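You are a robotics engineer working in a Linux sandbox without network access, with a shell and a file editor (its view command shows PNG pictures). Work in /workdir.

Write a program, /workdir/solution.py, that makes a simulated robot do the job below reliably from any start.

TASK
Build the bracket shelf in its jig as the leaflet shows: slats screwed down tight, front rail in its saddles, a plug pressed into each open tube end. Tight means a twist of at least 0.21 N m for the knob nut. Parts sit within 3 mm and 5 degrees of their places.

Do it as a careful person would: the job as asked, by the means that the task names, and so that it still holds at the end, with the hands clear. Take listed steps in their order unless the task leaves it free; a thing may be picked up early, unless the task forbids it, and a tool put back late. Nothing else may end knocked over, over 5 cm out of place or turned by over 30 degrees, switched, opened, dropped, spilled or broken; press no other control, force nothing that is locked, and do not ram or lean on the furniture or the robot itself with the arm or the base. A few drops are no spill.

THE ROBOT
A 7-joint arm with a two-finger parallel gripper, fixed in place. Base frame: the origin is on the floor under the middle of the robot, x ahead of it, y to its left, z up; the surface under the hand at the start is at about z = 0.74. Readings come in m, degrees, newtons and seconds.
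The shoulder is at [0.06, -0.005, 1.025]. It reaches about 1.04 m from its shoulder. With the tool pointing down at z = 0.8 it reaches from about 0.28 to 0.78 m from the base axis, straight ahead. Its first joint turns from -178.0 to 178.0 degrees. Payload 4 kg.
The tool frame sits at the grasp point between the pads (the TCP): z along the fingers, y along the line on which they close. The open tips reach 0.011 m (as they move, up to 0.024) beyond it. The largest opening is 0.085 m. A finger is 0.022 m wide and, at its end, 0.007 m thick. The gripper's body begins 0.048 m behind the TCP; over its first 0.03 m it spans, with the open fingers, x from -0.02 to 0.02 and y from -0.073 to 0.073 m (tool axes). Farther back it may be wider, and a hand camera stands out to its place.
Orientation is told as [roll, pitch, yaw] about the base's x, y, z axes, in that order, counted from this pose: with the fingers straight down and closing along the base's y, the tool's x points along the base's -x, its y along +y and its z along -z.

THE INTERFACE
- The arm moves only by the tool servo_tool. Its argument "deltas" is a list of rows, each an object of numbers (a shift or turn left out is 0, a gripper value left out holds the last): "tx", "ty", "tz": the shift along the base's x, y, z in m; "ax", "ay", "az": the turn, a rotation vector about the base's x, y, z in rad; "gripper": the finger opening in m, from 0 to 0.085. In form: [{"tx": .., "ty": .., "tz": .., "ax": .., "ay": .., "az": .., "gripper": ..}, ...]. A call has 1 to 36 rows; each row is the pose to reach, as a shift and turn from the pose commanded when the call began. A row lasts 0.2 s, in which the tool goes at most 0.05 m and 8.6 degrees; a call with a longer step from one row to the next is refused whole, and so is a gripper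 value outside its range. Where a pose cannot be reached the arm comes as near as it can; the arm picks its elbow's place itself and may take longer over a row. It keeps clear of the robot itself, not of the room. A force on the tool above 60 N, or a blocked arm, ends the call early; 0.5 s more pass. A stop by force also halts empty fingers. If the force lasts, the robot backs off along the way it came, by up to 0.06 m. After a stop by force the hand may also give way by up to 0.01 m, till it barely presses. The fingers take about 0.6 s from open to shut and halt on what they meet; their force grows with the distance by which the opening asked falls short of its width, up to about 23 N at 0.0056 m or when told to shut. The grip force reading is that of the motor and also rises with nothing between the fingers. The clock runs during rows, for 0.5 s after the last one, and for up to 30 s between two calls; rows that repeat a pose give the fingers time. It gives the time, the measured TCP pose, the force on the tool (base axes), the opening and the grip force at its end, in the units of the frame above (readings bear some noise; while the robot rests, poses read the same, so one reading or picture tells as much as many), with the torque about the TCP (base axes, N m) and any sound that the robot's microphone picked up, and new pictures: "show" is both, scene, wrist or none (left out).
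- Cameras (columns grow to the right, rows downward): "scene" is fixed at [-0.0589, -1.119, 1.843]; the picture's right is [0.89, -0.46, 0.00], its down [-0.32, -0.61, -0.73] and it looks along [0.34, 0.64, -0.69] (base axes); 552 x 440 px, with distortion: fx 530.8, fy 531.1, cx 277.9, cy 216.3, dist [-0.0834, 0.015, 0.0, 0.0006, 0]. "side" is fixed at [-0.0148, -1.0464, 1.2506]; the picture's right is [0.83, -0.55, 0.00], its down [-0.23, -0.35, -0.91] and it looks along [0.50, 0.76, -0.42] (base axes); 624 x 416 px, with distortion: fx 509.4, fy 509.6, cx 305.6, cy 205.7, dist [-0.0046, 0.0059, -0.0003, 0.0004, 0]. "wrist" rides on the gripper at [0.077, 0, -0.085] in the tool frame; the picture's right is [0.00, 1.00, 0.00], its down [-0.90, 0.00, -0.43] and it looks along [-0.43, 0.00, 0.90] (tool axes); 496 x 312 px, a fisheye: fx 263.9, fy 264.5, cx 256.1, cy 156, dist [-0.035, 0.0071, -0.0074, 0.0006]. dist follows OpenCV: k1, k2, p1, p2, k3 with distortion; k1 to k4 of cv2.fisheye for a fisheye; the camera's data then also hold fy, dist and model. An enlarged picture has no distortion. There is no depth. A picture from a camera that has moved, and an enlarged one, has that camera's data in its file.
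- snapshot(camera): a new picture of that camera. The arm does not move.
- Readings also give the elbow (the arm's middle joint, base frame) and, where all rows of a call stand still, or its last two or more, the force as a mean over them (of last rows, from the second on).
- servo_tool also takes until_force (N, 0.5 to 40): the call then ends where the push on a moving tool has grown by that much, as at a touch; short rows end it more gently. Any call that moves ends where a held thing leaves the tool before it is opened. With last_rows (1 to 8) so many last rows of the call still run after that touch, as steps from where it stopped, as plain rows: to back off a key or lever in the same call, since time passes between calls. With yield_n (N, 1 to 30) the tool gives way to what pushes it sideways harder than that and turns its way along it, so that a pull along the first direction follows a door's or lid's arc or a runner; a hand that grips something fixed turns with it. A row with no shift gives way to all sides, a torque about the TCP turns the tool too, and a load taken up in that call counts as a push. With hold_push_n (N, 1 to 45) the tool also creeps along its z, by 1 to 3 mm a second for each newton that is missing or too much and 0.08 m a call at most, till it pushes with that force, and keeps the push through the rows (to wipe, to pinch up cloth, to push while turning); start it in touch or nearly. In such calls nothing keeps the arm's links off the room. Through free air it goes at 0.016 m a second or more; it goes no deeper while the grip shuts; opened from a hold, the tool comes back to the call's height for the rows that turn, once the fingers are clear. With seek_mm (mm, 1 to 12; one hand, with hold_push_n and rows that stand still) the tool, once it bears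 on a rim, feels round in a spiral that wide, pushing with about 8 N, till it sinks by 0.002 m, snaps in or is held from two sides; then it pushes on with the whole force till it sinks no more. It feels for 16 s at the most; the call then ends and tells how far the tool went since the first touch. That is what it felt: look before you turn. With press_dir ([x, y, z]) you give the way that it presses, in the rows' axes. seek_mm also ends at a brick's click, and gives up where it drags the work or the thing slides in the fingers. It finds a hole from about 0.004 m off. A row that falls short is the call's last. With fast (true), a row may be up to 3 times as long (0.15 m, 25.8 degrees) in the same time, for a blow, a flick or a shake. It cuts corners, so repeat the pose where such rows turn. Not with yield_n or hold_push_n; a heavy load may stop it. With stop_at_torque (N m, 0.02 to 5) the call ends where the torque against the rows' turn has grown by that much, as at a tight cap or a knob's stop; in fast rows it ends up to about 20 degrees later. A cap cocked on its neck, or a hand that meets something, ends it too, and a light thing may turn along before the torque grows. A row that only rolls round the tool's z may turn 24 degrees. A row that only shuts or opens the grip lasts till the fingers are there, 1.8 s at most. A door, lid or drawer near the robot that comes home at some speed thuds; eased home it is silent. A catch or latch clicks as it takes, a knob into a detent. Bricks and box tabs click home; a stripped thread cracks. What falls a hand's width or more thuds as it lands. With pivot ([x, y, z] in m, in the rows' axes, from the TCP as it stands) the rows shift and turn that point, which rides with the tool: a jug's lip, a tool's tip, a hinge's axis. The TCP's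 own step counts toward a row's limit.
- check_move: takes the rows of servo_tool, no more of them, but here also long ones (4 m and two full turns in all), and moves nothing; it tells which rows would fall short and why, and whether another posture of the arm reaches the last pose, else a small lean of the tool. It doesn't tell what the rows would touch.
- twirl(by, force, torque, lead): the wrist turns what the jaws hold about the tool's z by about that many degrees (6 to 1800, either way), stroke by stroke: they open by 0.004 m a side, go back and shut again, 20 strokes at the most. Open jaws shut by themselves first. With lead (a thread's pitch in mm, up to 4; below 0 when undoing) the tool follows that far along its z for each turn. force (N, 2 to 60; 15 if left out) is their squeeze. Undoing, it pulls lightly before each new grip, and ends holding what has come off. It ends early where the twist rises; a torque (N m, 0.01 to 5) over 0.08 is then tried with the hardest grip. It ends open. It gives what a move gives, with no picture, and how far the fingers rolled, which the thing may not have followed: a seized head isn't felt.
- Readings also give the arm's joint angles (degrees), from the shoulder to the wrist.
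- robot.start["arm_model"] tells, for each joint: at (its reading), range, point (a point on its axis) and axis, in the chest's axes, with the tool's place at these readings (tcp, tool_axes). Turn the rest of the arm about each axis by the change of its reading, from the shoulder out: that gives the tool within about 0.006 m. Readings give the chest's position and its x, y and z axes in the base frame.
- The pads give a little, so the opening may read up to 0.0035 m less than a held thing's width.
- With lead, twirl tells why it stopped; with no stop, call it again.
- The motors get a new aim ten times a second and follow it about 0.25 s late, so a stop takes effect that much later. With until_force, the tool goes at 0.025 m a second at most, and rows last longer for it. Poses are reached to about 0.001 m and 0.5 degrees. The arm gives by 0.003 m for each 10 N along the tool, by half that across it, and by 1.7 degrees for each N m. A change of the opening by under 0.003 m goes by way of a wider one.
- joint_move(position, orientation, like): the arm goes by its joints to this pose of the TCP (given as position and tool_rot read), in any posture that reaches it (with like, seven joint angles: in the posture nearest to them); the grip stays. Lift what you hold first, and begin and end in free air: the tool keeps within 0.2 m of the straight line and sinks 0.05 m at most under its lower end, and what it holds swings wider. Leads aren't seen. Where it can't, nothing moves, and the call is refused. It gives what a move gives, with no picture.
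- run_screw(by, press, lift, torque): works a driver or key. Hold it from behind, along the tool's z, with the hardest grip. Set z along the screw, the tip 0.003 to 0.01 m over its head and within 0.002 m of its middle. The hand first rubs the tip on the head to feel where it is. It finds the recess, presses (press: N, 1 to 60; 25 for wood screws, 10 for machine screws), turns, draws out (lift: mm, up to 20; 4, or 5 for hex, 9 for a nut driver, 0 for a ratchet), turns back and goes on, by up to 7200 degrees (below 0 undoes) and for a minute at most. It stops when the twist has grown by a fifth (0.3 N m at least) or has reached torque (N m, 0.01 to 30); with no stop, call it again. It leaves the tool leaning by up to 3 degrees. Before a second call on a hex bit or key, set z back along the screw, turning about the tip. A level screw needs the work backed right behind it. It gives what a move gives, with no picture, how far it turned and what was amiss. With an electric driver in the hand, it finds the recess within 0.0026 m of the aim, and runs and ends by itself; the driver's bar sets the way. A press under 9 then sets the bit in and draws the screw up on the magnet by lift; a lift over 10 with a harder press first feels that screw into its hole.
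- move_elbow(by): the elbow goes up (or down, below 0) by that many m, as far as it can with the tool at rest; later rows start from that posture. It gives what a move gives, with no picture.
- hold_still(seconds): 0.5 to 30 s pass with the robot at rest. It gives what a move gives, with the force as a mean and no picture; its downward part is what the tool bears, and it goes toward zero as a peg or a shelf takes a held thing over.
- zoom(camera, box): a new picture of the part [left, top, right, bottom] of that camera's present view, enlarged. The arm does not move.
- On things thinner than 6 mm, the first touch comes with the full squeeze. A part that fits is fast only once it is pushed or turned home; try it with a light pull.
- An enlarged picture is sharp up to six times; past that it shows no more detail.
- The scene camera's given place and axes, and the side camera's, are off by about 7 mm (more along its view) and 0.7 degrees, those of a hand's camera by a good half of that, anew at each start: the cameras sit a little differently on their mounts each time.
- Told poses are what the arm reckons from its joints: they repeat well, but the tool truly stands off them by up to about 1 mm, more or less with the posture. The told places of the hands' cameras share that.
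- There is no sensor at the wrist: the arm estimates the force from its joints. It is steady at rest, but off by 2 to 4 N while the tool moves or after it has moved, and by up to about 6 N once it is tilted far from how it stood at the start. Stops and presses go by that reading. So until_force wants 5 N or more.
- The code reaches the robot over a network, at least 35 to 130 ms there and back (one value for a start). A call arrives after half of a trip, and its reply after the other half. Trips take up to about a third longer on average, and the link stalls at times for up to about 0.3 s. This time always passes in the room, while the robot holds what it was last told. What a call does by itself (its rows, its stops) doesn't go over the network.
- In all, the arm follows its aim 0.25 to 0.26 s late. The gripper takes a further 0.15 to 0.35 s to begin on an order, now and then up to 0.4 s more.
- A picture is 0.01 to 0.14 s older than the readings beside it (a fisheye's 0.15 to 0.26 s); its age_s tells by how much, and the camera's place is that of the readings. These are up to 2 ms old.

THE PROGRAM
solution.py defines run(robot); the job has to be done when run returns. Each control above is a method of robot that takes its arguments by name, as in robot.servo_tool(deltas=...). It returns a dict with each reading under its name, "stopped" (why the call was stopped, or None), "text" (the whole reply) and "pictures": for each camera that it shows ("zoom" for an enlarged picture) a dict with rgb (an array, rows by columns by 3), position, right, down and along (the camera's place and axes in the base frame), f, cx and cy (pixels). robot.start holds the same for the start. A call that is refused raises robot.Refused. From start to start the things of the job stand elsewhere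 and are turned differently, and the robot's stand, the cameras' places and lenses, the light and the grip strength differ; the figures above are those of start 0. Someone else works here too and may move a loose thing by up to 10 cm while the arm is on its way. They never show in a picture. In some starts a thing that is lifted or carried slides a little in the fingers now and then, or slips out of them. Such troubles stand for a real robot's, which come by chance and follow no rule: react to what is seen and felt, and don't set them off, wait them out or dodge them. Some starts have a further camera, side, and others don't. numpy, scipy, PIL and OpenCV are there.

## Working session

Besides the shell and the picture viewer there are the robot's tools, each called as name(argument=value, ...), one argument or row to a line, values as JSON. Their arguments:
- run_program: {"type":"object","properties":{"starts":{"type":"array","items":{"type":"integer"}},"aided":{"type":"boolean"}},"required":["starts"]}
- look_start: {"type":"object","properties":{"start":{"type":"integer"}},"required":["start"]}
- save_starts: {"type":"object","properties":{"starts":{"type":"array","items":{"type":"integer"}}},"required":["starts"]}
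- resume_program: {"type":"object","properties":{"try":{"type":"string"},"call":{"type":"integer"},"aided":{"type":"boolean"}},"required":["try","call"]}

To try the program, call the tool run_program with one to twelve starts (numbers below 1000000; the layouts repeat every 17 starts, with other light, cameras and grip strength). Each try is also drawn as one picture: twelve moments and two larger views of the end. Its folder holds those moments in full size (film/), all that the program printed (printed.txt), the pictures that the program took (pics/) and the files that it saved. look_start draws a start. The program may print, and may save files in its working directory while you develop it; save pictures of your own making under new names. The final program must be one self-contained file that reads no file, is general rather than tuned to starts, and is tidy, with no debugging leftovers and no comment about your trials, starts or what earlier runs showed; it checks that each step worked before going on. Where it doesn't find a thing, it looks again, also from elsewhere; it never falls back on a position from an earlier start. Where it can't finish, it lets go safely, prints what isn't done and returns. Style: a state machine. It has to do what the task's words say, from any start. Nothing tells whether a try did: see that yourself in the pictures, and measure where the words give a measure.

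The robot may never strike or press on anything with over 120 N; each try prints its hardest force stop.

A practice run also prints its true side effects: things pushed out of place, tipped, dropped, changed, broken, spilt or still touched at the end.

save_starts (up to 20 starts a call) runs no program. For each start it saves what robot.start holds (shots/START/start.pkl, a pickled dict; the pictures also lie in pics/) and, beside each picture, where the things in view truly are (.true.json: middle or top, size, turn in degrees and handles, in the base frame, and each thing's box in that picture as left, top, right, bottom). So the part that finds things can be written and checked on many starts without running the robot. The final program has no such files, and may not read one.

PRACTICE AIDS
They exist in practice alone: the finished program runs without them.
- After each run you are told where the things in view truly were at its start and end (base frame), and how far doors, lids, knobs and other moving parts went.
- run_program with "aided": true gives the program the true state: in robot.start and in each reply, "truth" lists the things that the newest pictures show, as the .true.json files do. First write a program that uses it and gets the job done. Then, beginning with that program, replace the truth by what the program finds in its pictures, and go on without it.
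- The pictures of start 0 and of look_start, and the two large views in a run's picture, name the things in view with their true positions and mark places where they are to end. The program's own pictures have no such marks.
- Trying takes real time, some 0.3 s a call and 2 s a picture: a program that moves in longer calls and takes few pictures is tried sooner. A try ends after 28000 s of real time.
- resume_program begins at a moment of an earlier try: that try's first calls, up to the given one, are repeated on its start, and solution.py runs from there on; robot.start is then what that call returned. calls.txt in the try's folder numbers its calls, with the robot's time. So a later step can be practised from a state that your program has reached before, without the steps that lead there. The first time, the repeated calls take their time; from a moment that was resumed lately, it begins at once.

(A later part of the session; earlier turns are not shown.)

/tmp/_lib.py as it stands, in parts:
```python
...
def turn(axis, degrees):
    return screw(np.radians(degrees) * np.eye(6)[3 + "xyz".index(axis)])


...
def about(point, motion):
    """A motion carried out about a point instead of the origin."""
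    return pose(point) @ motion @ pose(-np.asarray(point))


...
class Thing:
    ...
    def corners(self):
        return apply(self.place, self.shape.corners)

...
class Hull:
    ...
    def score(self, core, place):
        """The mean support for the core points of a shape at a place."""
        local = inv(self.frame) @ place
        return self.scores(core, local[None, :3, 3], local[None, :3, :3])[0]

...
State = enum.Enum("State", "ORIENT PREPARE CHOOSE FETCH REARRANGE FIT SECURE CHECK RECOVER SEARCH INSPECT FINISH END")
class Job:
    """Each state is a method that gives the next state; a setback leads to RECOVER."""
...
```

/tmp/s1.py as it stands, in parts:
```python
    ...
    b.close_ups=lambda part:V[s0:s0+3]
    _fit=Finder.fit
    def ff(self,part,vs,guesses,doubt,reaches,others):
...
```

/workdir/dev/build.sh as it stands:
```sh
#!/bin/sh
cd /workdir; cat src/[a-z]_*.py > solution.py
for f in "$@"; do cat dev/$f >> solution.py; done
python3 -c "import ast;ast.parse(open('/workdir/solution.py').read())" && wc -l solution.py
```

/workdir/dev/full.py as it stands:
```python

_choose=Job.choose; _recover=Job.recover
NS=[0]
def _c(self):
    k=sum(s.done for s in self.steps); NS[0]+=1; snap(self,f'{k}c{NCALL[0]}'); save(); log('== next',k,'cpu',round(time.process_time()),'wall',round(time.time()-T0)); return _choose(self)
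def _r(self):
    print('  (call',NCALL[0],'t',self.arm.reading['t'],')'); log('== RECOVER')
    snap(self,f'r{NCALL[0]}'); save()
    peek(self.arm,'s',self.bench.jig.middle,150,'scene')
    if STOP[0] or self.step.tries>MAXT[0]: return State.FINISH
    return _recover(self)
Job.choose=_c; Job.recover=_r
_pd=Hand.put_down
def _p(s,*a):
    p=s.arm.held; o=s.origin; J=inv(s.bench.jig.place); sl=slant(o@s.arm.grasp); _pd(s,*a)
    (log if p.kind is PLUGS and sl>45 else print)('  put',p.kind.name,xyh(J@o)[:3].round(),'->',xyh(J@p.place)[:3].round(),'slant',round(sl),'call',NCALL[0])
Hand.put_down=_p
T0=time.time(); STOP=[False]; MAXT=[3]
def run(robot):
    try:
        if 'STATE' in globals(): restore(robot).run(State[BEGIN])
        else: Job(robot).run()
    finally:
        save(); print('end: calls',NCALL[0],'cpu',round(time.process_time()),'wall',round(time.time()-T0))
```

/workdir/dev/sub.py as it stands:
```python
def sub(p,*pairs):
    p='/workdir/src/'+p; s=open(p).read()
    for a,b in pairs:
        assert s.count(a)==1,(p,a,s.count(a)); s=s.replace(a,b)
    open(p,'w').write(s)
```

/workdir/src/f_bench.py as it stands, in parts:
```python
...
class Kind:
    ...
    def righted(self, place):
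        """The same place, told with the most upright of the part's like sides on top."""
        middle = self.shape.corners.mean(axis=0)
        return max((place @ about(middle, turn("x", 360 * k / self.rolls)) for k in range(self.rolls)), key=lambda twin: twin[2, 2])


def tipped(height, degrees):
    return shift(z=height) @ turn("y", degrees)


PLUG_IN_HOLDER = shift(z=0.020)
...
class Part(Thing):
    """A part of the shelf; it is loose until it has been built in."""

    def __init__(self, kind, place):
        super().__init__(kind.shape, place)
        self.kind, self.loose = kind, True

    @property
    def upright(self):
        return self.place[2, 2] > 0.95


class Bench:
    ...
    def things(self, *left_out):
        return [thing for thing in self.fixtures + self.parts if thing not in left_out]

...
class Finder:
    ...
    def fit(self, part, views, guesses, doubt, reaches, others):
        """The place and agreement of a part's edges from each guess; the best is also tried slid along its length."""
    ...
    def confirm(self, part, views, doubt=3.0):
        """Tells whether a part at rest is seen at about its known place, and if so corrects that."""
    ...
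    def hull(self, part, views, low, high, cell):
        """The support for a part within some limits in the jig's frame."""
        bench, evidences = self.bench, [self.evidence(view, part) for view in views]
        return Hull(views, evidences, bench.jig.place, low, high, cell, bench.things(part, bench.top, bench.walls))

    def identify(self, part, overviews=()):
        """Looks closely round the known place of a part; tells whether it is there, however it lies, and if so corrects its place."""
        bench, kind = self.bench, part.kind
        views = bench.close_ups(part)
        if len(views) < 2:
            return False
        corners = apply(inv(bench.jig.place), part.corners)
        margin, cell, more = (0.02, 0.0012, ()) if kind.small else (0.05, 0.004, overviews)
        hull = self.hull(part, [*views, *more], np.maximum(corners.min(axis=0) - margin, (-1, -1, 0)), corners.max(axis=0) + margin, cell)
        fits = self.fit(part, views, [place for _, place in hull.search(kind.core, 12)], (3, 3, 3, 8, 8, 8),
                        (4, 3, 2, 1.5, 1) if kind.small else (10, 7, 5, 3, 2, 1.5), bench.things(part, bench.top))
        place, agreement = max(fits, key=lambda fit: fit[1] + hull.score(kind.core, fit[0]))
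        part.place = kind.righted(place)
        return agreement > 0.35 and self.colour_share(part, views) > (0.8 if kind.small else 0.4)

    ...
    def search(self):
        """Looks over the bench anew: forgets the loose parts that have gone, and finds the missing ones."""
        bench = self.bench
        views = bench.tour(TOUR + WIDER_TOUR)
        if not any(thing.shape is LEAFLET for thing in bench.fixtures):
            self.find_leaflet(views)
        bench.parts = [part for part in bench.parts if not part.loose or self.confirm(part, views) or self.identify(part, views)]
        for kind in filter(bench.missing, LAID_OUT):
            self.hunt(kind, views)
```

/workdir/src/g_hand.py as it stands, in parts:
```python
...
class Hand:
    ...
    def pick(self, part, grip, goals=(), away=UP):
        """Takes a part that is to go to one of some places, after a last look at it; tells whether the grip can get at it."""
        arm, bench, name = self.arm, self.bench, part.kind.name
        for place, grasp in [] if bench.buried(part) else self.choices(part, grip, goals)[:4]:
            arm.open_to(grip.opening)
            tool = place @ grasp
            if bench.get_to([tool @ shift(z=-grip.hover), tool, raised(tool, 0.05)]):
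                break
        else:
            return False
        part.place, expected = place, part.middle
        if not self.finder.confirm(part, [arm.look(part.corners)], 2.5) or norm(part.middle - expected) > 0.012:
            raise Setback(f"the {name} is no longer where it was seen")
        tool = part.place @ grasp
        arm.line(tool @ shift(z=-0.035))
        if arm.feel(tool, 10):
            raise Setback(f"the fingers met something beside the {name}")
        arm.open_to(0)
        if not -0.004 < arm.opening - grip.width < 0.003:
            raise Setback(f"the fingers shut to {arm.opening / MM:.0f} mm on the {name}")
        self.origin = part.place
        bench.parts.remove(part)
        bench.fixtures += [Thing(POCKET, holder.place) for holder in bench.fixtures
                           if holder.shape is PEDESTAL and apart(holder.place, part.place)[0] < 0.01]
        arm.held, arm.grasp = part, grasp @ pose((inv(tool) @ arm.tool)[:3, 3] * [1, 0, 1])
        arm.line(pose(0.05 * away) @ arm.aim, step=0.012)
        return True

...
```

```bash
cd /workdir; cat > /tmp/e.py <<'EOF'
exec(open('/workdir/dev/sub.py').read())
sub('f_bench.py',
('''    """A part of the shelf; it is loose until it has been built in."""

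    def __init__(self, kind, place):
        super().__init__(kind.shape, place)
        self.kind, self.loose = kind, True
''','''    """A part of the shelf; it is loose until it has been built in, and doubtful once the hand has failed to take it."""

    doubtful = False

    def __init__(self, kind, place):
        super().__init__(kind.shape, place)
        self.kind, self.loose = kind, True
'''),
('''        fits = self.fit(part, views, [place for _, place in hull.search(kind.core, 12)], (3, 3, 3, 8, 8, 8),
                        (4, 3, 2, 1.5, 1) if kind.small else (10, 7, 5, 3, 2, 1.5), bench.things(part, bench.top))
        place, agreement = max(fits, key=lambda fit: fit[1] + hull.score(kind.core, fit[0]))
        part.place = kind.righted(place)
''','''
        def best_of(guesses):
            fits = self.fit(part, views, guesses, (3, 3, 3, 8, 8, 8), (4, 3, 2, 1.5, 1) if kind.small else (10, 7, 5, 3, 2, 1.5),
                            bench.things(part, bench.top))
            return max(fits, key=lambda fit: fit[1] + hull.score(kind.core, fit[0]))

        place, agreement = best_of([place for _, place in hull.search(kind.core, 12)])
        if kind.rolls > 1 and agreement < 0.8:
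            place, agreement = best_of(kind.rolled(place))
        part.place, part.doubtful = kind.righted(place), False
'''),
('''for k in range(self.rolls)), key=lambda twin: twin[2, 2])
''','''for k in range(self.rolls)), key=lambda twin: twin[2, 2])

    def rolled(self, place):
        """A place, and those that a bar comes to by rolling over one of its long edges."""
        ends = self.shape.corners[self.shape.corners[:, 0] > 0]
        return [place, *(place @ about(end, turn("x", angle)) for end in ends for angle in (-75, -50, -25, 25, 50, 75))]
'''),
('''        bench.parts = [part for part in bench.parts if not part.loose or self.confirm(part, views) or self.identify(part, views)]
''','''        bench.parts = [part for part in bench.parts
                       if not part.loose or (not part.doubtful and self.confirm(part, views)) or self.identify(part, views)]
'''))
sub('g_hand.py',
('''        part.place, expected = place, part.middle
''','''        part.place, part.doubtful, expected = place, True, part.middle
'''),
('''        self.origin = part.place
''','''        self.origin, part.doubtful = part.place, False
'''))
EOF
python3 /tmp/e.py; sed -i 's/^    _fit=Finder.fit$/    print(f.identify(p,views),(p.middle*1000).round(),p.place[2,:3].round(2),fit_edges(V[s0:s0+3],p.shape,p.place,(0.1,)*6,(1.5,),f.tone(p),b.things(p,b.top))[1]); continue/' /tmp/s1.py; python3 /tmp/s1.py; time python3 dev/idents.py 046_start61 044_start53 2>&1 | cut -c1-170
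```

```text
[('r44', 11), ('r215', 41), ('r423', 77), ('r574', 108), ('r723', 135), ('r801', 155), ('r882', 175)]
hunt 0.6520893493550428 [ 328. -335.  941.] [-0.05 -0.97  0.25]
True [ 331. -324.  967.] [0.   0.3  0.95] 0.9377524361106047
hunt 0.6297737820214784 [ 332. -330.  947.] [-0.03 -0.88  0.47]
True [ 339. -328.  969.] [ 0.02 -0.37  0.93] 0.9555439261899042
046_start61 r45 knob was True now True agree 0.63 share 0.97 shots 26 29 [  33. -404.  755.] up [0.75 0.51 0.42] 1s
046_start61 r280 plug was True now True agree 0.66 share 0.94 shots 64 67 [601. 123. 753.] up [-0.   -0.97  0.23] 3s
046_start61 r425 plug was True now True agree 0.60 share 1.00 shots 95 98 [ 736. -142.  755.] up [-0.03 -0.05 -1.  ] 3s
046_start61 r578 slat was True now True agree 0.86 share 1.00 shots 125 128 [ 596. -403.  748.] up [-0.   -0.01  1.  ] 7s
046_start61 r578 knob was True now True agree 0.77 share 0.95 shots 122 125 [ 521. -476.  756.] up [0.29 0.85 0.44] 1s
046_start61 r702 slat was True now True agree 0.84 share 0.98 shots 149 152 [ 561. -121.  748.] up [-0.    0.01  1.  ] 6s
046_start61 r975 knob was True now True agree 0.69 share 0.99 shots 201 204 [ -11. -378.  756.] up [-0.69  0.55  0.47] 2s
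046_start61 r1074 knob was True now True agree 0.87 share 0.98 shots 223 226 [ 332. -383.  977.] up [ 0.03 -0.02  1.  ] 2s
046_start61 r1179 knob was True now True agree 0.76 share 0.97 shots 245 248 [  19. -408.  755.] up [-0.31 -0.95 -0.04] 2s
046_start61 r1309 rail was True now True agree 0.57 share 0.86 shots 271 274 [596. -50. 752.] up [0.   0.02 1.  ] 10s
046_start61 r1395 rail was True now True agree 0.66 share 0.99 shots 291 294 [ 562. -150.  752.] up [ 0.01 -0.06  1.  ] 10s
real	3m44.371s
user	1m36.267s
sys	1m7.715s
```

```bash
cd /workdir; cp -r src old/src_8; dev/build.sh; python3 -m pyflakes solution.py 2>&1 | head; grep -c "" solution.py
```

```text
2125 solution.py
python3.13: No module named pyflakes
2125
```

run_program(
  starts=[63,64,65,66],
)

```text
start 63: the program ran to its end; ended at 1664 s after 619 calls; force stops 0; side effects: none; picture: runs/047_start63/film.png
truly, at the start (base frame, m): shelf bracket middle [0.088, -0.613, 0.752], turned 124.0 degrees; shelf bracket middle [-0.022, -0.634, 0.752], turned -45.0 degrees; pine slat middle [0.411, -0.196, 0.747], turned -47.0 degrees; pine slat middle [0.488, -0.108, 0.747], turned -45.0 degrees; front rail middle [0.568, -0.085, 0.752], turned -47.0 degrees; knob nut middle [0.147, -0.316, 0.75], turned -36.0 degrees; knob nut middle [0.05, -0.381, 0.75], turned -151.0 degrees; knob nut middle [0.041, -0.574, 0.75], turned -165.0 degrees; knob nut middle [0.054, -0.672, 0.75], turned -110.0 degrees; tube plug middle [0.611, 0.062, 0.758], turned -135.0 degrees; tube plug middle [0.571, 0.023, 0.758], turned -135.0 degrees; tube plug middle [0.653, 0.02, 0.758], turned -135.0 degrees; tube plug middle [0.614, -0.02, 0.758], turned -135.0 degrees; tube plug middle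 [0.696, -0.023, 0.758], turned -135.0 degrees; tube plug middle [0.656, -0.062, 0.758], turned -135.0 degrees
truly, at the end (base frame, m): shelf bracket middle [0.363, -0.281, 0.866], turned -135.0 degrees; shelf bracket middle [0.208, -0.437, 0.866], turned -135.0 degrees; pine slat middle [0.326, -0.4, 0.959], turned -135.0 degrees; pine slat middle [0.269, -0.341, 0.959], turned -135.0 degrees; front rail middle [0.221, -0.293, 0.964], turned -135.0 degrees; knob nut middle [0.404, -0.322, 0.977], turned -90.0 degrees; knob nut middle [0.248, -0.478, 0.977], turned -149.0 degrees; knob nut middle [0.345, -0.263, 0.977], turned -151.0 degrees; knob nut middle [0.19, -0.419, 0.977], turned -127.0 degrees; tube plug middle [0.287, -0.517, 0.951], turned 134.0 degrees; tube plug middle [0.442, -0.361, 0.951], turned 136.0 degrees; tube plug middle [0.121, -0.349, 0.939], turned 45.0 degrees; tube plug middle [0.276, -0.194, 0.939], turned 45.0 degrees; tube plug middle [0.124, -0.39, 0.964], turned -45.0 degrees; tube plug middle [0.319, -0.195, 0.964], turned -45.0 degrees

start 64: the program ran to its end; ended at 1734 s after 668 calls; force stops 0; side effects: none; picture: runs/047_start64/film.png
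truly, at the start (base frame, m): shelf bracket middle [0.196, -0.518, 0.752], turned 129.0 degrees; shelf bracket middle [0.083, -0.51, 0.752], turned -61.0 degrees; pine slat middle [0.606, -0.186, 0.747], turned -52.0 degrees; pine slat middle [0.586, -0.011, 0.747], turned -44.0 degrees; front rail middle [0.735, -0.058, 0.752], turned -50.0 degrees; knob nut middle [0.166, -0.251, 0.75], turned -6.0 degrees; knob nut middle [0.093, -0.427, 0.75], turned -149.0 degrees; knob nut middle [0.118, -0.543, 0.75], turned -137.0 degrees; knob nut middle [0.373, -0.484, 0.75], turned -146.0 degrees; tube plug middle [0.717, 0.168, 0.758], turned -135.0 degrees; tube plug middle [0.677, 0.129, 0.758], turned -135.0 degrees; tube plug middle [0.759, 0.126, 0.758], turned -135.0 degrees; tube plug middle [0.72, 0.086, 0.758], turned -136.0 degrees; tube plug middle [0.802, 0.083, 0.758], turned -135.0 degrees; tube plug middle [0.762, 0.044, 0.758], turned -135.0 degrees
truly, at the end (base frame, m): shelf bracket middle [0.469, -0.175, 0.866], turned -135.0 degrees; shelf bracket middle [0.314, -0.331, 0.866], turned -135.0 degrees; pine slat middle [0.432, -0.295, 0.959], turned -135.0 degrees; pine slat middle [0.374, -0.235, 0.959], turned -135.0 degrees; front rail middle [0.326, -0.188, 0.964], turned -135.0 degrees; knob nut middle [0.509, -0.216, 0.977], turned 25.0 degrees; knob nut middle [0.45, -0.157, 0.977], turned -65.0 degrees; knob nut middle [0.296, -0.313, 0.977], turned -152.0 degrees; knob nut middle [0.355, -0.371, 0.977], turned -143.0 degrees; tube plug middle [0.381, -0.088, 0.939], turned -135.0 degrees; tube plug middle [0.548, -0.255, 0.951], turned -135.0 degrees; tube plug middle [0.423, -0.09, 0.964], turned -45.0 degrees; tube plug middle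 [0.394, -0.41, 0.951], turned 134.0 degrees; tube plug middle [0.229, -0.286, 0.964], turned 135.0 degrees; tube plug middle [0.227, -0.243, 0.939], turned -135.0 degrees

start 65: the program ran to its end; ended at 2369 s after 994 calls; force stops 0; side effects: none; picture: runs/047_start65/film.png
truly, at the start (base frame, m): shelf bracket middle [0.075, -0.636, 0.752], turned 128.0 degrees; shelf bracket middle [-0.034, -0.656, 0.752], turned 36.0 degrees; pine slat middle [0.468, -0.245, 0.747], turned -39.0 degrees; pine slat middle [0.497, -0.112, 0.747], turned -42.0 degrees; front rail middle [0.631, -0.113, 0.752], turned -42.0 degrees; knob nut middle [0.343, -0.588, 0.75], turned 50.0 degrees; knob nut middle [0.088, -0.371, 0.75], turned 13.0 degrees; knob nut middle [0.218, -0.552, 0.75], turned 171.0 degrees; knob nut middle [0.097, -0.652, 0.75], turned -123.0 degrees; tube plug middle [0.611, 0.062, 0.758], turned -135.0 degrees; tube plug middle [0.571, 0.023, 0.758], turned -135.0 degrees; tube plug middle [0.653, 0.02, 0.758], turned -135.0 degrees; tube plug middle [0.614, -0.02, 0.758], turned -135.0 degrees; tube plug middle [0.696, -0.023, 0.758], turned -135.0 degrees; tube plug middle [0.656, -0.062, 0.758], turned -135.0 degrees
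truly, at the end (base frame, m): shelf bracket middle [0.208, -0.437, 0.866], turned -135.0 degrees; shelf bracket middle [0.363, -0.281, 0.866], turned -135.0 degrees; pine slat middle [0.326, -0.401, 0.959], turned -135.0 degrees; pine slat middle [0.268, -0.341, 0.959], turned -135.0 degrees; front rail middle [0.221, -0.293, 0.964], turned -135.0 degrees; knob nut middle [0.249, -0.478, 0.977], turned -180.0 degrees; knob nut middle [0.404, -0.322, 0.977], turned -7.0 degrees; knob nut middle [0.19, -0.419, 0.977], turned -74.0 degrees; knob nut middle [0.346, -0.263, 0.977], turned -129.0 degrees; tube plug middle [0.288, -0.516, 0.951], turned 135.0 degrees; tube plug middle [0.443, -0.361, 0.951], turned 135.0 degrees; tube plug middle [0.121, -0.349, 0.939], turned 45.0 degrees; tube plug middle [0.276, -0.194, 0.939], turned 45.0 degrees; tube plug middle [0.124, -0.391, 0.964], turned 135.0 degrees; tube plug middle [0.318, -0.195, 0.964], turned -45.0 degrees
left bracket: the bracket has shifted in the fingers
left bracket: the bracket slipped out of the fingers
right bracket: no bracket is in sight

start 66: the program ran to its end; ended at 2019 s after 801 calls; force stops 0; side effects: none; picture: runs/047_start66/film.png
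truly, at the start (base frame, m): shelf bracket middle [0.528, -0.28, 0.752], turned 179.0 degrees; shelf bracket middle [0.487, -0.375, 0.752], turned 0.0 degrees; pine slat middle [0.518, 0.248, 0.747], turned 1.0 degrees; pine slat middle [0.472, 0.335, 0.747], turned 4.0 degrees; front rail middle [0.494, 0.436, 0.752], turned -10.0 degrees; knob nut middle [0.443, -0.122, 0.75], turned -97.0 degrees; knob nut middle [0.671, -0.045, 0.75], turned 14.0 degrees; knob nut middle [0.315, -0.004, 0.75], turned -33.0 degrees; knob nut middle [0.528, -0.36, 0.75], turned -57.0 degrees; tube plug middle [0.388, 0.576, 0.758], turned -90.0 degrees; tube plug middle [0.388, 0.52, 0.758], turned -90.0 degrees; tube plug middle [0.448, 0.576, 0.758], turned -90.0 degrees; tube plug middle [0.448, 0.52, 0.758], turned -90.0 degrees; tube plug middle [0.508, 0.576, 0.758], turned -90.0 degrees; tube plug middle [0.508, 0.52, 0.758], turned -90.0 degrees
truly, at the end (base frame, m): shelf bracket middle [0.455, 0.158, 0.866], turned -90.0 degrees; shelf bracket middle [0.455, -0.061, 0.866], turned -90.0 degrees; pine slat middle [0.513, 0.048, 0.959], turned -90.0 degrees; pine slat middle [0.429, 0.048, 0.959], turned -90.0 degrees; front rail middle [0.363, 0.049, 0.964], turned -90.0 degrees; knob nut middle [0.43, 0.158, 0.977], turned -77.0 degrees; knob nut middle [0.513, -0.061, 0.977], turned -22.0 degrees; knob nut middle [0.513, 0.158, 0.977], turned -10.0 degrees; knob nut middle [0.43, -0.061, 0.977], turned -82.0 degrees; tube plug middle [0.331, 0.158, 0.939], turned 90.0 degrees; tube plug middle [0.568, 0.158, 0.951], turned -90.0 degrees; tube plug middle [0.363, 0.187, 0.964], turned 0.0 degrees; tube plug middle [0.568, -0.061, 0.951], turned -180.0 degrees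; tube plug middle [0.363, -0.088, 0.964], turned 0.0 degrees; tube plug middle [0.332, -0.061, 0.939], turned 93.0 degrees
plug in the right arm: the plug slipped out of the fingers
```

```bash
cd /workdir; ls runs/047_start65 runs/047_start65/film; cat runs/047_start65/printed.txt; grep -c twirl runs/047_start6*/calls.txt; grep twirl runs/047_start65/calls.txt | cut -c1-220 | head -5
```

```text
runs/047_start65:
calls.txt
film
film.png
pics
printed.txt
solution.py

runs/047_start65/film:
00_0s.png
01_52s.png
02_98s.png
03_183s.png
04_292s.png
05_457s.png
06_676s.png
07_836s.png
08_1093s.png
09_1476s.png
10_1920s.png
11_2369s.png
left bracket: the bracket has shifted in the fingers
left bracket: the bracket slipped out of the fingers
right bracket: no bracket is in sight
runs/047_start63/calls.txt:12
runs/047_start64/calls.txt:12
runs/047_start65/calls.txt:12
runs/047_start66/calls.txt:12
540 958.1 s twirl
541 1017.8 s twirl
542 1092.9 s twirl
650 1361.7 s twirl
651 1421.2 s twirl
```

View /workdir/runs/047_start65/film.png

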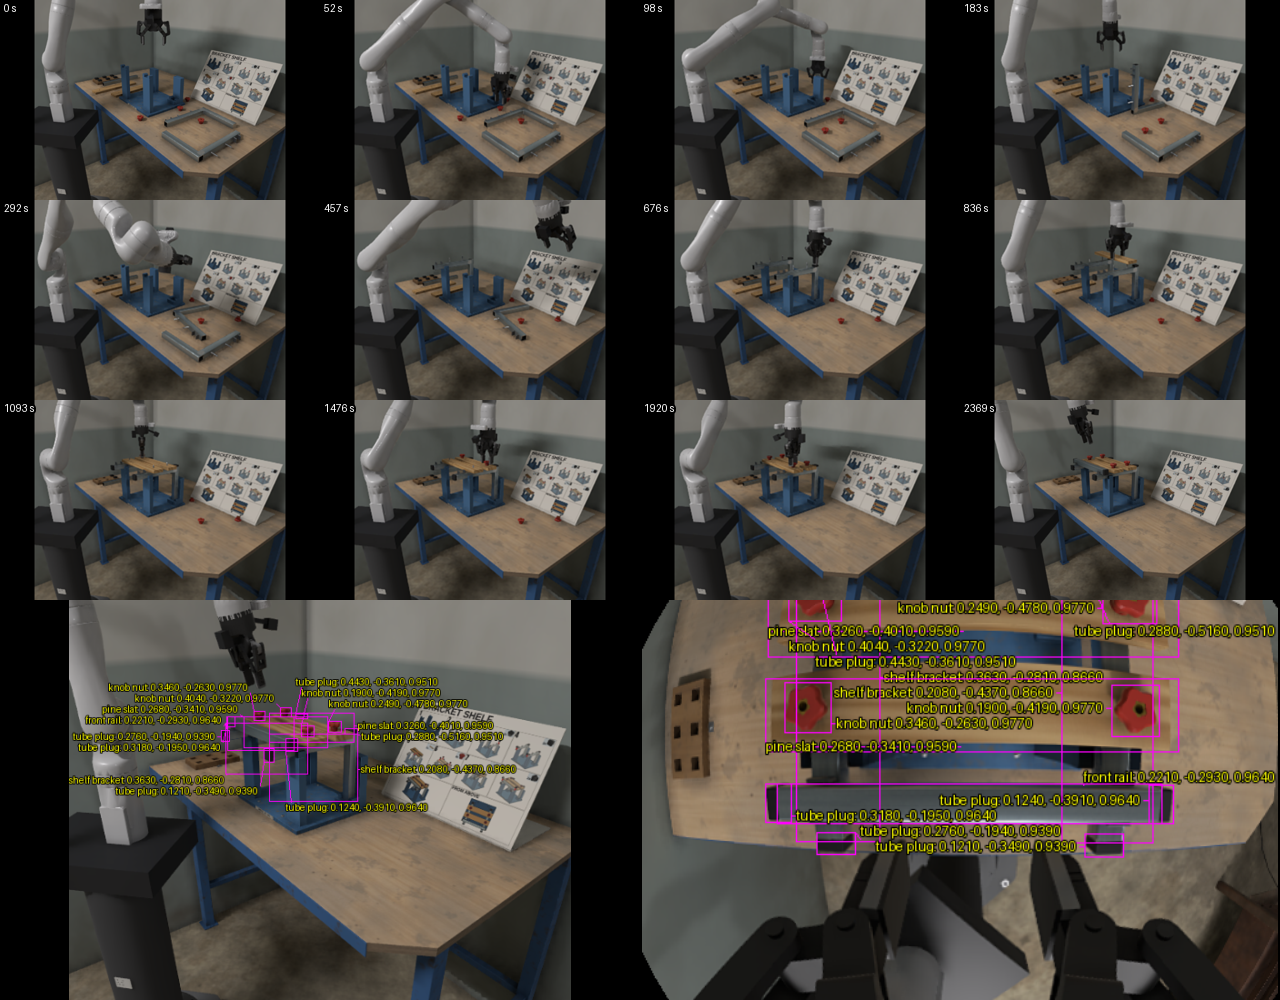

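```bash
cd /workdir; cat dev/res.py dev/stop.py dev/fast.py; cp solution.py old/solution_047.py
```

```text
import sys,base64,zlib,re
out=[]
begin='CHOOSE'
for a in sys.argv[1:]:
    if ':' not in a: begin=a; continue
    run,name=a.split(':')
    out.append(base64.b64encode(zlib.compress(open(f'/workdir/runs/{run}/state_{name}.pkl','rb').read())).decode())
    print(run,name)
open('/workdir/dev/state.py','w').write(f"\nSTATE={out!r}\nBEGIN={begin!r}\n")
STOP[0]=True

def _sec(self): self.hand.release(back=0.04)
ScrewKnob.secure=_sec
ScrewKnob.check=lambda self: True
```

```bash
cd /workdir; cat > dev/until.py <<'EOF'

FIRST=[None]
_ch2=Job.choose
def _u(self):
    FIRST[0]=FIRST[0] or self.step
    return State.END if FIRST[0].done else _ch2(self)
Job.choose=_u
EOF
python3 dev/res.py RECOVER 046_start59:r723; dev/build.sh dbg.py state.py full.py fast.py until.py
```

```text
046_start59 r723
2235 solution.py
```

resume_program(
  try="046_start59",
  call=723,
)

```text
start 59: the program ran to its end; ended at 1375 s after 94 calls; force stops 0; side effects: shelf plug3 on the floor; picture: runs/048_start59/film.png
truly, at the start (base frame, m): shelf bracket middle [0.072, -0.633, 0.752], turned 129.0 degrees; shelf bracket middle [-0.03, -0.667, 0.752], turned 20.0 degrees; pine slat middle [0.42, -0.208, 0.747], turned -39.0 degrees; pine slat middle [0.506, -0.155, 0.747], turned -47.0 degrees; front rail middle [0.529, -0.079, 0.752], turned 135.0 degrees; knob nut middle [0.001, -0.514, 0.75], turned -148.0 degrees; knob nut middle [0.172, -0.285, 0.75], turned -92.0 degrees; knob nut middle [0.082, -0.418, 0.75], turned 78.0 degrees; knob nut middle [0.285, -0.599, 0.75], turned -82.0 degrees; tube plug middle [0.611, 0.062, 0.758], turned -135.0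 degrees; tube plug middle [0.571, 0.023, 0.758], turned -135.0 degrees; tube plug middle [0.653, 0.02, 0.758], turned -135.0 degrees; tube plug middle [0.614, -0.02, 0.758], turned -135.0 degrees; tube plug middle [0.696, -0.023, 0.758], turned -135.0 degrees; tube plug middle [0.656, -0.062, 0.758], turned -135.0 degrees
truly, at the end (base frame, m): shelf bracket middle [0.363, -0.282, 0.866], turned -135.0 degrees; shelf bracket middle [0.208, -0.437, 0.866], turned -135.0 degrees; pine slat middle [0.326, -0.4, 0.959], turned -135.0 degrees; pine slat middle [0.268, -0.342, 0.959], turned 45.0 degrees; front rail middle [0.529, -0.079, 0.752], turned 135.0 degrees; knob nut middle [0.001, -0.514, 0.75], turned -148.0 degrees; knob nut middle [0.032, -0.607, 0.75], turned -116.0 degrees; knob nut middle [0.172, -0.588, 0.754], turned -82.0 degrees; knob nut middle [0.285, -0.599, 0.75], turned -82.0 degrees; tube plug middle [0.288, -0.516, 0.951], turned 135.0 degrees; tube plug middle [0.443, -0.361, 0.951], turned 135.0 degrees; tube plug middle [0.651, -0.231, 0.752], turned 107.0 degrees; tube plug middle [0.412, 0.29, 0.012], turned -65.0 degrees; tube plug middle [0.696, -0.023, 0.758], turned -135.0 degrees; tube plug middle [0.656, -0.062, 0.758], turned -135.0 degrees
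  (call 723 t 1222.8 )
end: calls 817 cpu 16 wall 997
```

```bash
cd /workdir; grep -v "^  \[" runs/048_start59/log.txt | cut -c1-170 | head -40; cat runs/046_start59/printed.txt | cut -c1-140 | head -30
```

```text
== RECOVER
STATE r723 call 723 t 1222.8
  share rail 3 0.7
  share knob 3 0.99
  share knob 3 0.97
  share plug 3 0.82
  share plug 3 0.92
  share knob 3 0.99
  share knob 3 1.0
  share slat 3 1.0
  IDENTIFY slat True from [ 504. -104.  768.] to [456. -50. 763.] up [ 0.   -0.55  0.84] shots 16 19
STATE 7c794 call 794 t 1328.6
== next 7 cpu 12 wall 954
  fit SLAT [ 0.03  0.05  0.18  0.01 -0.29  0.25] 1.0
  share slat 1 0.78
  fit SLAT [ 0.82 -0.09 -0.07 -0.05 -0.41  0.01] 0.99
  fit SLAT [-0.11  0.21 -0.04 -0.13  0.15 -0.07] 0.98
  fit STUD [ 0.37 -1.14 -0.12 -0.    0.    0.  ] 0.56
  fit SLAT [ 1.34 -0.92  0.4  -0.02 -0.33 -0.13] 0.94
  offset front slat [ 1.3 -0.9  0.4]
DROP knob for left bracket at [-111. -274.   83.] share 0.56 call 42
left bracket: the knob slipped out of the fingers
  (call 44 t 72.0 )
  hunt knob [[-32.0, -245.0, 15.0, -0.8, -0.6, 0.2]]
  put knob [-245.  -27.   -0.] -> [-115. -355.    0.] slant 0 call 132
  put bracket [  42. -462.   13.] -> [245. 281.  12.] slant 0 call 147
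DROP bracket for right bracket at [187. -70. 273.] share 0.3 call 213
right bracket: the bracket slipped out of the fingers
  (call 215 t 364.4 )
  hunt bracket [[191.0, -10.0, 12.0, 0.0, -1.0, 0.0]]
  put bracket [ 96. 103.  13.] -> [205. 521.  12.] slant 0 call 299
DROP plug for plug in the left arm at [-277.  160.  224.] share 0.82 call 421
plug in the left arm: the plug slipped out of the fingers
  (call 423 t 700.3 )
  hunt plug [[-224.0, 45.0, 12.0, -1.0, -0.0, 0.0]]
  put plug [-224.   45.   13.] -> [-235. -235.   12.] slant 17 call 521
DROP plug for plug in the right arm at [ 12. 436.  84.] share 0.68 call 572
plug in the right arm: the plug slipped out of the fingers
  (call 574 t 972.5 )
  hunt plug [[46.0, 423.0, 15.0, -1.0, -0.1, 0.0]]
DROP slat for front slat at [-83.  26. 297.] share 0.83 call 721
front slat: the slat slipped out of the fingers
  (call 723 t 1222.8 )
  hunt slat [[-110.0, 46.0, 204.0, -0.0, -0.8, 0.6]]
front slat: the fingers met something beside the slat
  (call 801 t 1366.1 )
front slat: the fingers met something beside the slat
  (call 882 t 1518.5 )
front slat: the fingers shut to 0 mm on the slat
  (call 949 t 1625.6 )
```

```bash
cd /workdir; sed -i "s/^ODDS=.*/ODDS={'bracket':0.5,'plug':0.2,'slat':0.6,'knob':0.25,'rail':0.8}/" dev/drop.py; dev/build.sh dbg.py full.py fast.py drop.py
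```

```text
2269 solution.py
```

run_program(
  starts=[17,18,21,23],
)

```text
start 17: the program ran to its end; ended at 5948 s after 3692 calls; force stops 0; side effects: shelf slat0 was dropped, not set down; shelf bracket0 was dropped, not set down; shelf slat1 was dropped, not set down; shelf rail was dropped, not set down; picture: runs/049_start17/film.png
truly, at the start (base frame, m): shelf bracket middle [0.448, -0.417, 0.752], turned 170.0 degrees; shelf bracket middle [0.38, -0.51, 0.752], turned 159.0 degrees; pine slat middle [0.396, 0.097, 0.747], turned -2.0 degrees; pine slat middle [0.446, 0.203, 0.747], turned -5.0 degrees; front rail middle [0.446, 0.283, 0.752], turned -1.0 degrees; knob nut middle [0.258, -0.121, 0.75], turned 43.0 degrees; knob nut middle [0.489, -0.468, 0.75], turned -84.0 degrees; knob nut middle [0.354, -0.455, 0.75], turned -56.0 degrees; knob nut middle [0.39, -0.541, 0.75], turned -108.0 degrees; tube plug middle [0.338, 0.426, 0.758], turned -90.0 degrees; tube plug middle [0.338, 0.37, 0.758], turned -90.0 degrees; tube plug middle [0.398, 0.426, 0.758], turned -90.0 degrees; tube plug middle [0.398, 0.37, 0.758], turned -90.0 degrees; tube plug middle [0.458, 0.426, 0.758], turned -90.0 degrees; tube plug middle [0.458, 0.37, 0.758], turned -90.0 degrees
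truly, at the end (base frame, m): shelf bracket middle [0.406, 0.008, 0.866], turned -90.0 degrees; shelf bracket middle [0.406, -0.212, 0.866], turned -90.0 degrees; pine slat middle [0.464, -0.103, 0.959], turned 90.0 degrees; pine slat middle [0.381, -0.102, 0.959], turned -90.0 degrees; front rail middle [0.314, -0.103, 0.964], turned -90.0 degrees; knob nut middle [0.464, 0.008, 0.983], turned 161.0 degrees; knob nut middle [0.381, 0.008, 0.983], turned -80.0 degrees; knob nut middle [0.464, -0.212, 0.983], turned -9.0 degrees; knob nut middle [0.381, -0.212, 0.983], turned 105.0 degrees; tube plug middle [0.519, -0.212, 0.951], turned -180.0 degrees; tube plug middle [0.519, 0.008, 0.951], turned -180.0 degrees; tube plug middle [0.037, 0.174, 0.058], turned 86.0 degrees; tube plug middle [0.314, 0.035, 0.964], turned 0.0 degrees; tube plug middle [0.482, 0.474, 0.752], turned -177.0 degrees; tube plug middle [0.282, 0.008, 0.939], turned 90.0 degrees
 40. -243.   29.] -> [ -75. -235.   22.] slant 15 call 1119
DROP slat for front slat at [-88. 242. 243.] share 0.37 call 1160
front slat: the slat slipped out of the fingers
  (call 1162 t 2082.1 )
  hunt slat [[-15.0, 293.0, 28.0, 0.1, -0.0, 1.0]]
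  hunt plug [[48.0, 557.0, 11.0, 0.0, 1.0, 0.2]]
front slat: the slat did not go down into its place
  (call 1298 t 2353.2 )
  put slat [-17. 294.  19.] -> [-115. -235.    0.] slant 3 call 1306
  hunt plug []
  put knob [167. 143.  20.] -> [165. 125.  21.] slant 4 call 1418
back left knob nut: the fingers shut to 18 mm on the knob
  (call 1439 t 2598.6 )
  hunt plug []
DROP knob for back left knob nut at [180.  48.  56.] share 0.49 call 1556
back left knob nut: the knob slipped out of the fingers
  (call 1558 t 2839.8 )
  hunt knob [[181.0, 85.0, 16.0, -0.7, -0.6, 0.4]]
  hunt plug []
  put knob [175.  95.  10.] -> [165.  85.   0.] slant 23 call 1679
DROP knob for front right knob nut at [-138. -367.  145.] share 0.31 call 1762
front right knob nut: the knob slipped out of the fingers
  (call 1764 t 3204.9 )
  hunt knob [[-193.0, -228.0, 15.0, 0.3, 0.8, 0.5]]
  hunt plug []
  put knob [-203. -234.    7.] -> [-195. -235.    0.] slant 15 call 1883
DROP rail for front rail at [-75. 166. 301.] share 0.46 call 1922
front rail: the rail slipped out of the fingers
  (call 1924 t 3487.7 )
  hunt rail [[8.0, 240.0, 25.0, -0.0, -0.1, 1.0]]
  hunt plug []
front rail: the rail did not go down into its place
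  (call 2043 t 3742.8 )
  put rail [  2. 244.  12.] -> [-115. -235.    0.] slant 3 call 2051
  hunt plug []
DROP plug for plug in the rail's left end at [ 89. 231.  54.] share 0.58 call 2231
plug in the rail's left end: the plug slipped out of the fingers
  (call 2233 t 4081.5 )
  hunt plug [[93.0, 225.0, 15.0, 0.0, 1.0, 0.2]]
plug in the rail's left end: the plug did not go into the tube
  (call 2399 t 4375.1 )
  put plug [ 93. 228.  14.] -> [-155.  285.   12.] slant 9 call 2405
  hunt plug []
plug in the rail's left end: no plug is in sight
  (call 2576 t 4689.5 )
  hunt plug [[-155.0, 298.0, 14.0, 1.0, 0.0, 0.2]]
plug in the rail's right end: no plug is in sight
  (call 2803 t 5068.9 )
  hunt plug []
plug in the rail's right end: no plug is in sight
  (call 3028 t 5443.2 )
  hunt plug []
plug in the rail's right end: no plug is in sight
  (call 3190 t 5704.0 )
  hunt plug []
plug in the rail's right end: no plug is in sight
  (call 3311 t 5909.8 )
GIVE UP plug in the rail's right end
end: calls 3332 cpu 532 wall 5968

start 18: the program ran to its end; ended at 548 s after 343 calls; force stops 0; side effects: shelf bracket0 on the floor; picture: runs/049_start18/film.png
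truly, at the start (base frame, m): shelf bracket middle [0.137, -0.613, 0.752], turned 132.0 degrees; shelf bracket middle [0.034, -0.641, 0.752], turned 124.0 degrees; pine slat middle [0.554, -0.256, 0.747], turned -51.0 degrees; pine slat middle [0.576, -0.135, 0.747], turned -46.0 degrees; front rail middle [0.674, -0.083, 0.752], turned -46.0 degrees; knob nut middle [0.22, -0.471, 0.75], turned 143.0 degrees; knob nut middle [0.376, -0.614, 0.75], turned -169.0 degrees; knob nut middle [0.136, -0.583, 0.75], turned -138.0 degrees; knob nut middle [0.137, -0.67, 0.75], turned -122.0 degrees; tube plug middle [0.682, 0.062, 0.758], turned -135.0 degrees; tube plug middle [0.642, 0.023, 0.758], turned -133.0 degrees; tube plug middle [0.724, 0.02, 0.758], turned -135.0 degrees; tube plug middle [0.684, -0.02, 0.758], turned -135.0 degrees; tube plug middle [0.766, -0.023, 0.758], turned -135.0 degrees; tube plug middle [0.727, -0.062, 0.758], turned -135.0 degrees
truly, at the end (base frame, m): shelf bracket middle [0.394, -0.135, 0.012], turned 6.0 degrees; shelf bracket middle [0.434, -0.281, 0.866], turned -135.0 degrees; pine slat middle [0.554, -0.256, 0.747], turned -51.0 degrees; pine slat middle [0.576, -0.135, 0.747], turned -46.0 degrees; front rail middle [0.674, -0.083, 0.752], turned -46.0 degrees; knob nut middle [0.046, -0.608, 0.75], turned 108.0 degrees; knob nut middle [0.376, -0.614, 0.75], turned -169.0 degrees; knob nut middle [0.136, -0.583, 0.75], turned -138.0 degrees; knob nut middle [0.137, -0.67, 0.75], turned -122.0 degrees; tube plug middle [0.682, 0.062, 0.758], turned -135.0 degrees; tube plug middle [0.642, 0.023, 0.758], turned -133.0 degrees; tube plug middle [0.724, 0.02, 0.758], turned -135.0 degrees; tube plug middle [0.684,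 -0.02, 0.758], turned -135.0 degrees; tube plug middle [0.766, -0.023, 0.758], turned -135.0 degrees; tube plug middle [0.727, -0.062, 0.758], turned -135.0 degrees; shelf leaflet middle [0.393, -0.824, 0.873], turned -132.0 degrees
  put knob [-130. -174.    0.] -> [-155. -395.    0.] slant 0 call 47
DROP bracket for left bracket at [-97.  58. 266.] share 0.61 call 78
left bracket: the bracket slipped out of the fingers
  (call 80 t 133.3 )
  hunt bracket []
right bracket: no bracket is in sight
  (call 178 t 291.9 )
  hunt bracket []
right bracket: no bracket is in sight
  (call 232 t 373.7 )
  hunt bracket []
right bracket: no bracket is in sight
  (call 287 t 461.1 )
  hunt bracket []
right bracket: no bracket is in sight
  (call 342 t 548.0 )
GIVE UP right bracket
not done: right bracket
not done: plug in the left upright
not done: plug in the right upright
not done: plug in the left arm
not done: plug in the right arm
not done: back slat
not done: front slat
not done: back left knob nut
not done: back right knob nut
not done: front left knob nut
not done: front right knob nut
not done: front rail
not done: plug in the rail's left end
not done: plug in the rail's right end
end: calls 342 cpu 34 wall 527

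start 21: the program ran to its end; ended at 2916 s after 1776 calls; force stops 0; side effects: none; picture: runs/049_start21/film.png
truly, at the start (base frame, m): shelf bracket middle [0.162, -0.613, 0.752], turned 140.0 degrees; shelf bracket middle [0.042, -0.637, 0.752], turned -50.0 degrees; pine slat middle [0.561, -0.266, 0.747], turned -41.0 degrees; pine slat middle [0.622, -0.208, 0.747], turned -44.0 degrees; front rail middle [0.704, -0.136, 0.752], turned -37.0 degrees; knob nut middle [0.119, -0.402, 0.75], turned -74.0 degrees; knob nut middle [0.138, -0.638, 0.75], turned -142.0 degrees; knob nut middle [0.031, -0.654, 0.75], turned -145.0 degrees; knob nut middle [0.096, -0.538, 0.75], turned -112.0 degrees; tube plug middle [0.682, 0.062, 0.758], turned -135.0 degrees; tube plug middle [0.642, 0.022, 0.758], turned -135.0 degrees; tube plug middle [0.724, 0.02, 0.758], turned -135.0 degrees; tube plug middle [0.766, -0.023, 0.758], turned -135.0 degrees; tube plug middle [0.727, -0.062, 0.758], turned -135.0 degrees
truly, at the end (base frame, m): shelf bracket middle [0.434, -0.282, 0.866], turned -135.0 degrees; shelf bracket middle [0.278, -0.437, 0.866], turned -135.0 degrees; pine slat middle [0.397, -0.4, 0.959], turned -135.0 degrees; pine slat middle [0.338, -0.342, 0.959], turned -135.0 degrees; front rail middle [0.291, -0.295, 0.964], turned -135.0 degrees; knob nut middle [0.475, -0.323, 0.983], turned -27.0 degrees; knob nut middle [0.416, -0.264, 0.983], turned -62.0 degrees; knob nut middle [0.26, -0.419, 0.983], turned -107.0 degrees; knob nut middle [0.319, -0.478, 0.983], turned 136.0 degrees; tube plug middle [0.358, -0.517, 0.951], turned 135.0 degrees; tube plug middle [0.513, -0.361, 0.951], turned -135.0 degrees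; tube plug middle [0.191, -0.35, 0.939], turned 45.0 degrees; tube plug middle [0.346, -0.194, 0.939], turned -135.0 degrees; tube plug middle [0.194, -0.392, 0.964], turned -45.0 degrees; tube plug middle [0.389, -0.197, 0.964], turned -45.0 degrees
DROP bracket for left bracket at [-113.  -76.  270.] share 0.04 call 60
left bracket: the bracket slipped out of the fingers
  (call 62 t 94.4 )
  hunt bracket [[-198.0, -77.0, 142.0, -0.2, -0.0, 1.0]]
DROP bracket for right bracket at [-155. -414.   74.] share 0.14 call 167
right bracket: the bracket slipped out of the fingers
  (call 169 t 294.0 )
  hunt bracket [[-168.0, -341.0, 12.0, -0.0, -1.0, 0.0]]
  put bracket [-279. -251.   11.] -> [ -75. -231.   12.] slant 0 call 254
DROP plug for plug in the left arm at [-216.  215.  163.] share 0.53 call 379
plug in the left arm: the plug slipped out of the fingers
  (call 381 t 643.0 )
  hunt plug [[-89.0, 249.0, 19.0, 0.6, -0.7, 0.3]]
  put plug [-89. 249.  17.] -> [-235.  365.   12.] slant 32 call 483
DROP knob for back right knob nut at [-64. -98. 343.] share 0.78 call 641
back right knob nut: the knob slipped out of the fingers
  (call 643 t 1082.2 )
  hunt knob [[-94.0, -56.0, 225.0, 0.2, 0.7, -0.7]]
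  put knob [-104.  -56.  234.] -> [ -75. -235.   10.] slant 15 call 724
  put knob [ -72. -233.   14.] -> [ -75. -235.   10.] slant 16 call 751
  put knob [ -77. -237.    8.] -> [ -35. -235.    0.] slant 16 call 776
DROP knob for front left knob nut at [ -52. -313.  132.] share 0.04 call 815
front left knob nut: the knob slipped out of the fingers
  (call 817 t 1370.6 )
  hunt knob [[-64.0, -286.0, 11.0, 0.0, 0.0, -1.0]]
  put knob [ -62. -285.   21.] -> [ -75. -275.   14.] slant 29 call 905
  put knob [ -80. -282.    8.] -> [ -75. -275.    0.] slant 16 call 928
DROP plug for plug in the rail's left end at [-102.  338.   64.] share 0.75 call 1032
plug in the rail's left end: the plug slipped out of the fingers
  (call 1034 t 1726.8 )
  hunt plug [[-132.0, 305.0, 17.0, -0.0, 0.9, 0.4]]
plug in the rail's left end: the plug did not snap in
  (call 1244 t 2060.7 )
  hunt plug [[-168.0, 348.0, 13.0, 1.0, -0.0, 0.2]]
DROP plug for plug in the rail's right end at [-135.  402.   76.] share 0.64 call 1429
plug in the rail's right end: the plug slipped out of the fingers
  (call 1431 t 2357.1 )
  hunt plug [[-159.0, 433.0, 13.0, -0.0, 0.0, -1.0]]
  drag plug True [-77. -21.   0.] slant 21 call 1523
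plug in the rail's right end: the plug is not where it was left
  (call 1534 t 2539.5 )
  hunt plug [[-158.0, 428.0, 12.0, 0.1, -0.0, -1.0]]
  drag plug True [-77. -21.   0.] slant 1 call 1637
  put plug [-195.  365.   12.] -> [-195.  285.   12.] slant 32 call 1663
end: calls 1767 cpu 202 wall 2682

start 23: the program ran to its end; ended at 2289 s after 1501 calls; force stops 1, the hardest at 85 N; side effects: none; picture: runs/049_start23/film.png
truly, at the start (base frame, m): shelf bracket middle [0.432, -0.376, 0.752], turned 179.0 degrees; shelf bracket middle [0.398, -0.476, 0.752], turned 60.0 degrees; pine slat middle [0.398, 0.178, 0.747], turned 0.0 degrees; pine slat middle [0.458, 0.277, 0.747], turned -3.0 degrees; front rail middle [0.447, 0.343, 0.752], turned 1.0 degrees; knob nut middle [0.378, -0.401, 0.75], turned -78.0 degrees; knob nut middle [0.452, -0.369, 0.75], turned -59.0 degrees; knob nut middle [0.389, -0.492, 0.75], turned -62.0 degrees; knob nut middle [0.243, -0.296, 0.75], turned 139.0 degrees; tube plug middle [0.338, 0.476, 0.758], turned -90.0 degrees; tube plug middle [0.338, 0.42, 0.758], turned -90.0 degrees; tube plug middle [0.398, 0.476, 0.758], turned -90.0 degrees; tube plug middle [0.398, 0.42, 0.758], turned -90.0 degrees; tube plug middle [0.458, 0.476, 0.758], turned -90.0 degrees; tube plug middle [0.458, 0.42, 0.758], turned -90.0 degrees
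truly, at the end (base frame, m): shelf bracket middle [0.406, 0.058, 0.866], turned -90.0 degrees; shelf bracket middle [0.406, -0.162, 0.866], turned -90.0 degrees; pine slat middle [0.464, -0.053, 0.959], turned -89.0 degrees; pine slat middle [0.382, -0.052, 0.959], turned -90.0 degrees; front rail middle [0.314, -0.05, 0.964], turned -90.0 degrees; knob nut middle [0.381, 0.058, 0.983], turned -54.0 degrees; knob nut middle [0.464, -0.162, 0.983], turned -54.0 degrees; knob nut middle [0.381, -0.162, 0.983], turned 9.0 degrees; knob nut middle [0.464, 0.058, 0.983], turned -109.0 degrees; tube plug middle [0.282, 0.058, 0.939], turned 90.0 degrees; tube plug middle [0.519, 0.058, 0.951], turned -180.0 degrees; tube plug middle [0.282, -0.162, 0.939], turned 90.0 degrees; tube plug middle [0.519, -0.162, 0.951], turned -90.0 degrees; tube plug middle [0.314, -0.188, 0.964], turned 0.0 degrees; tube plug middle [0.314, 0.087, 0.964], turned 0.0 degrees
DROP bracket for left bracket at [ -83. -207.  327.] share 0.28 call 41
left bracket: the bracket slipped out of the fingers
  (call 43 t 67.8 )
  hunt bracket [[-109.0, -286.0, 12.0, -0.0, -1.0, 0.0]]
left bracket: the bracket's foot did not go into its socket
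  (call 148 t 238.1 )
  put bracket [ -72. -132.   12.] -> [ 85. 235.   8.] slant 10 call 157
plug in the left arm: a move ended early: out of reach
  (call 372 t 585.5 )
  put plug [165. 286.  13.] -> [-155. -235.   12.] slant 13 call 380
DROP plug for plug in the left arm at [-144. -244.  161.] share 0.07 call 481
plug in the left arm: the plug slipped out of the fingers
  (call 483 t 765.0 )
  hunt plug [[-194.0, -337.0, 13.0, -1.0, 0.0, 0.2]]
DROP plug for plug in the right arm at [-186.  482.   93.] share 0.41 call 627
plug in the right arm: the plug slipped out of the fingers
  (call 629 t 1018.6 )
plug in the right arm: a journey ended early: the force on the tool passed its limit at 85 N (the readings are from after the stop); the commanded pose is now the measured one
  (call 704 t 1142.0 )
  hunt plug [[-268.0, 401.0, 13.0, -0.0, -1.0, 0.2]]
DROP slat for back slat at [ 63. 238. 169.] share 0.4 call 817
back slat: the slat slipped out of the fingers
  (call 819 t 1346.0 )
  hunt slat [[40.0, 271.0, 22.0, 0.1, -0.1, 1.0]]
DROP slat for front slat at [-45. 274. 145.] share 0.23 call 920
front slat: the slat slipped out of the fingers
  (call 922 t 1513.6 )
  hunt slat [[-82.0, 288.0, 9.0, -0.0, -0.0, 1.0]]
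DROP rail for front rail at [-34. 339. 135.] share 0.05 call 1100
front rail: the rail slipped out of the fingers
  (call 1102 t 1800.5 )
  hunt rail [[-34.0, 350.0, 15.0, -0.0, -0.2, 1.0]]
end: calls 1414 cpu 169 wall 2163
```

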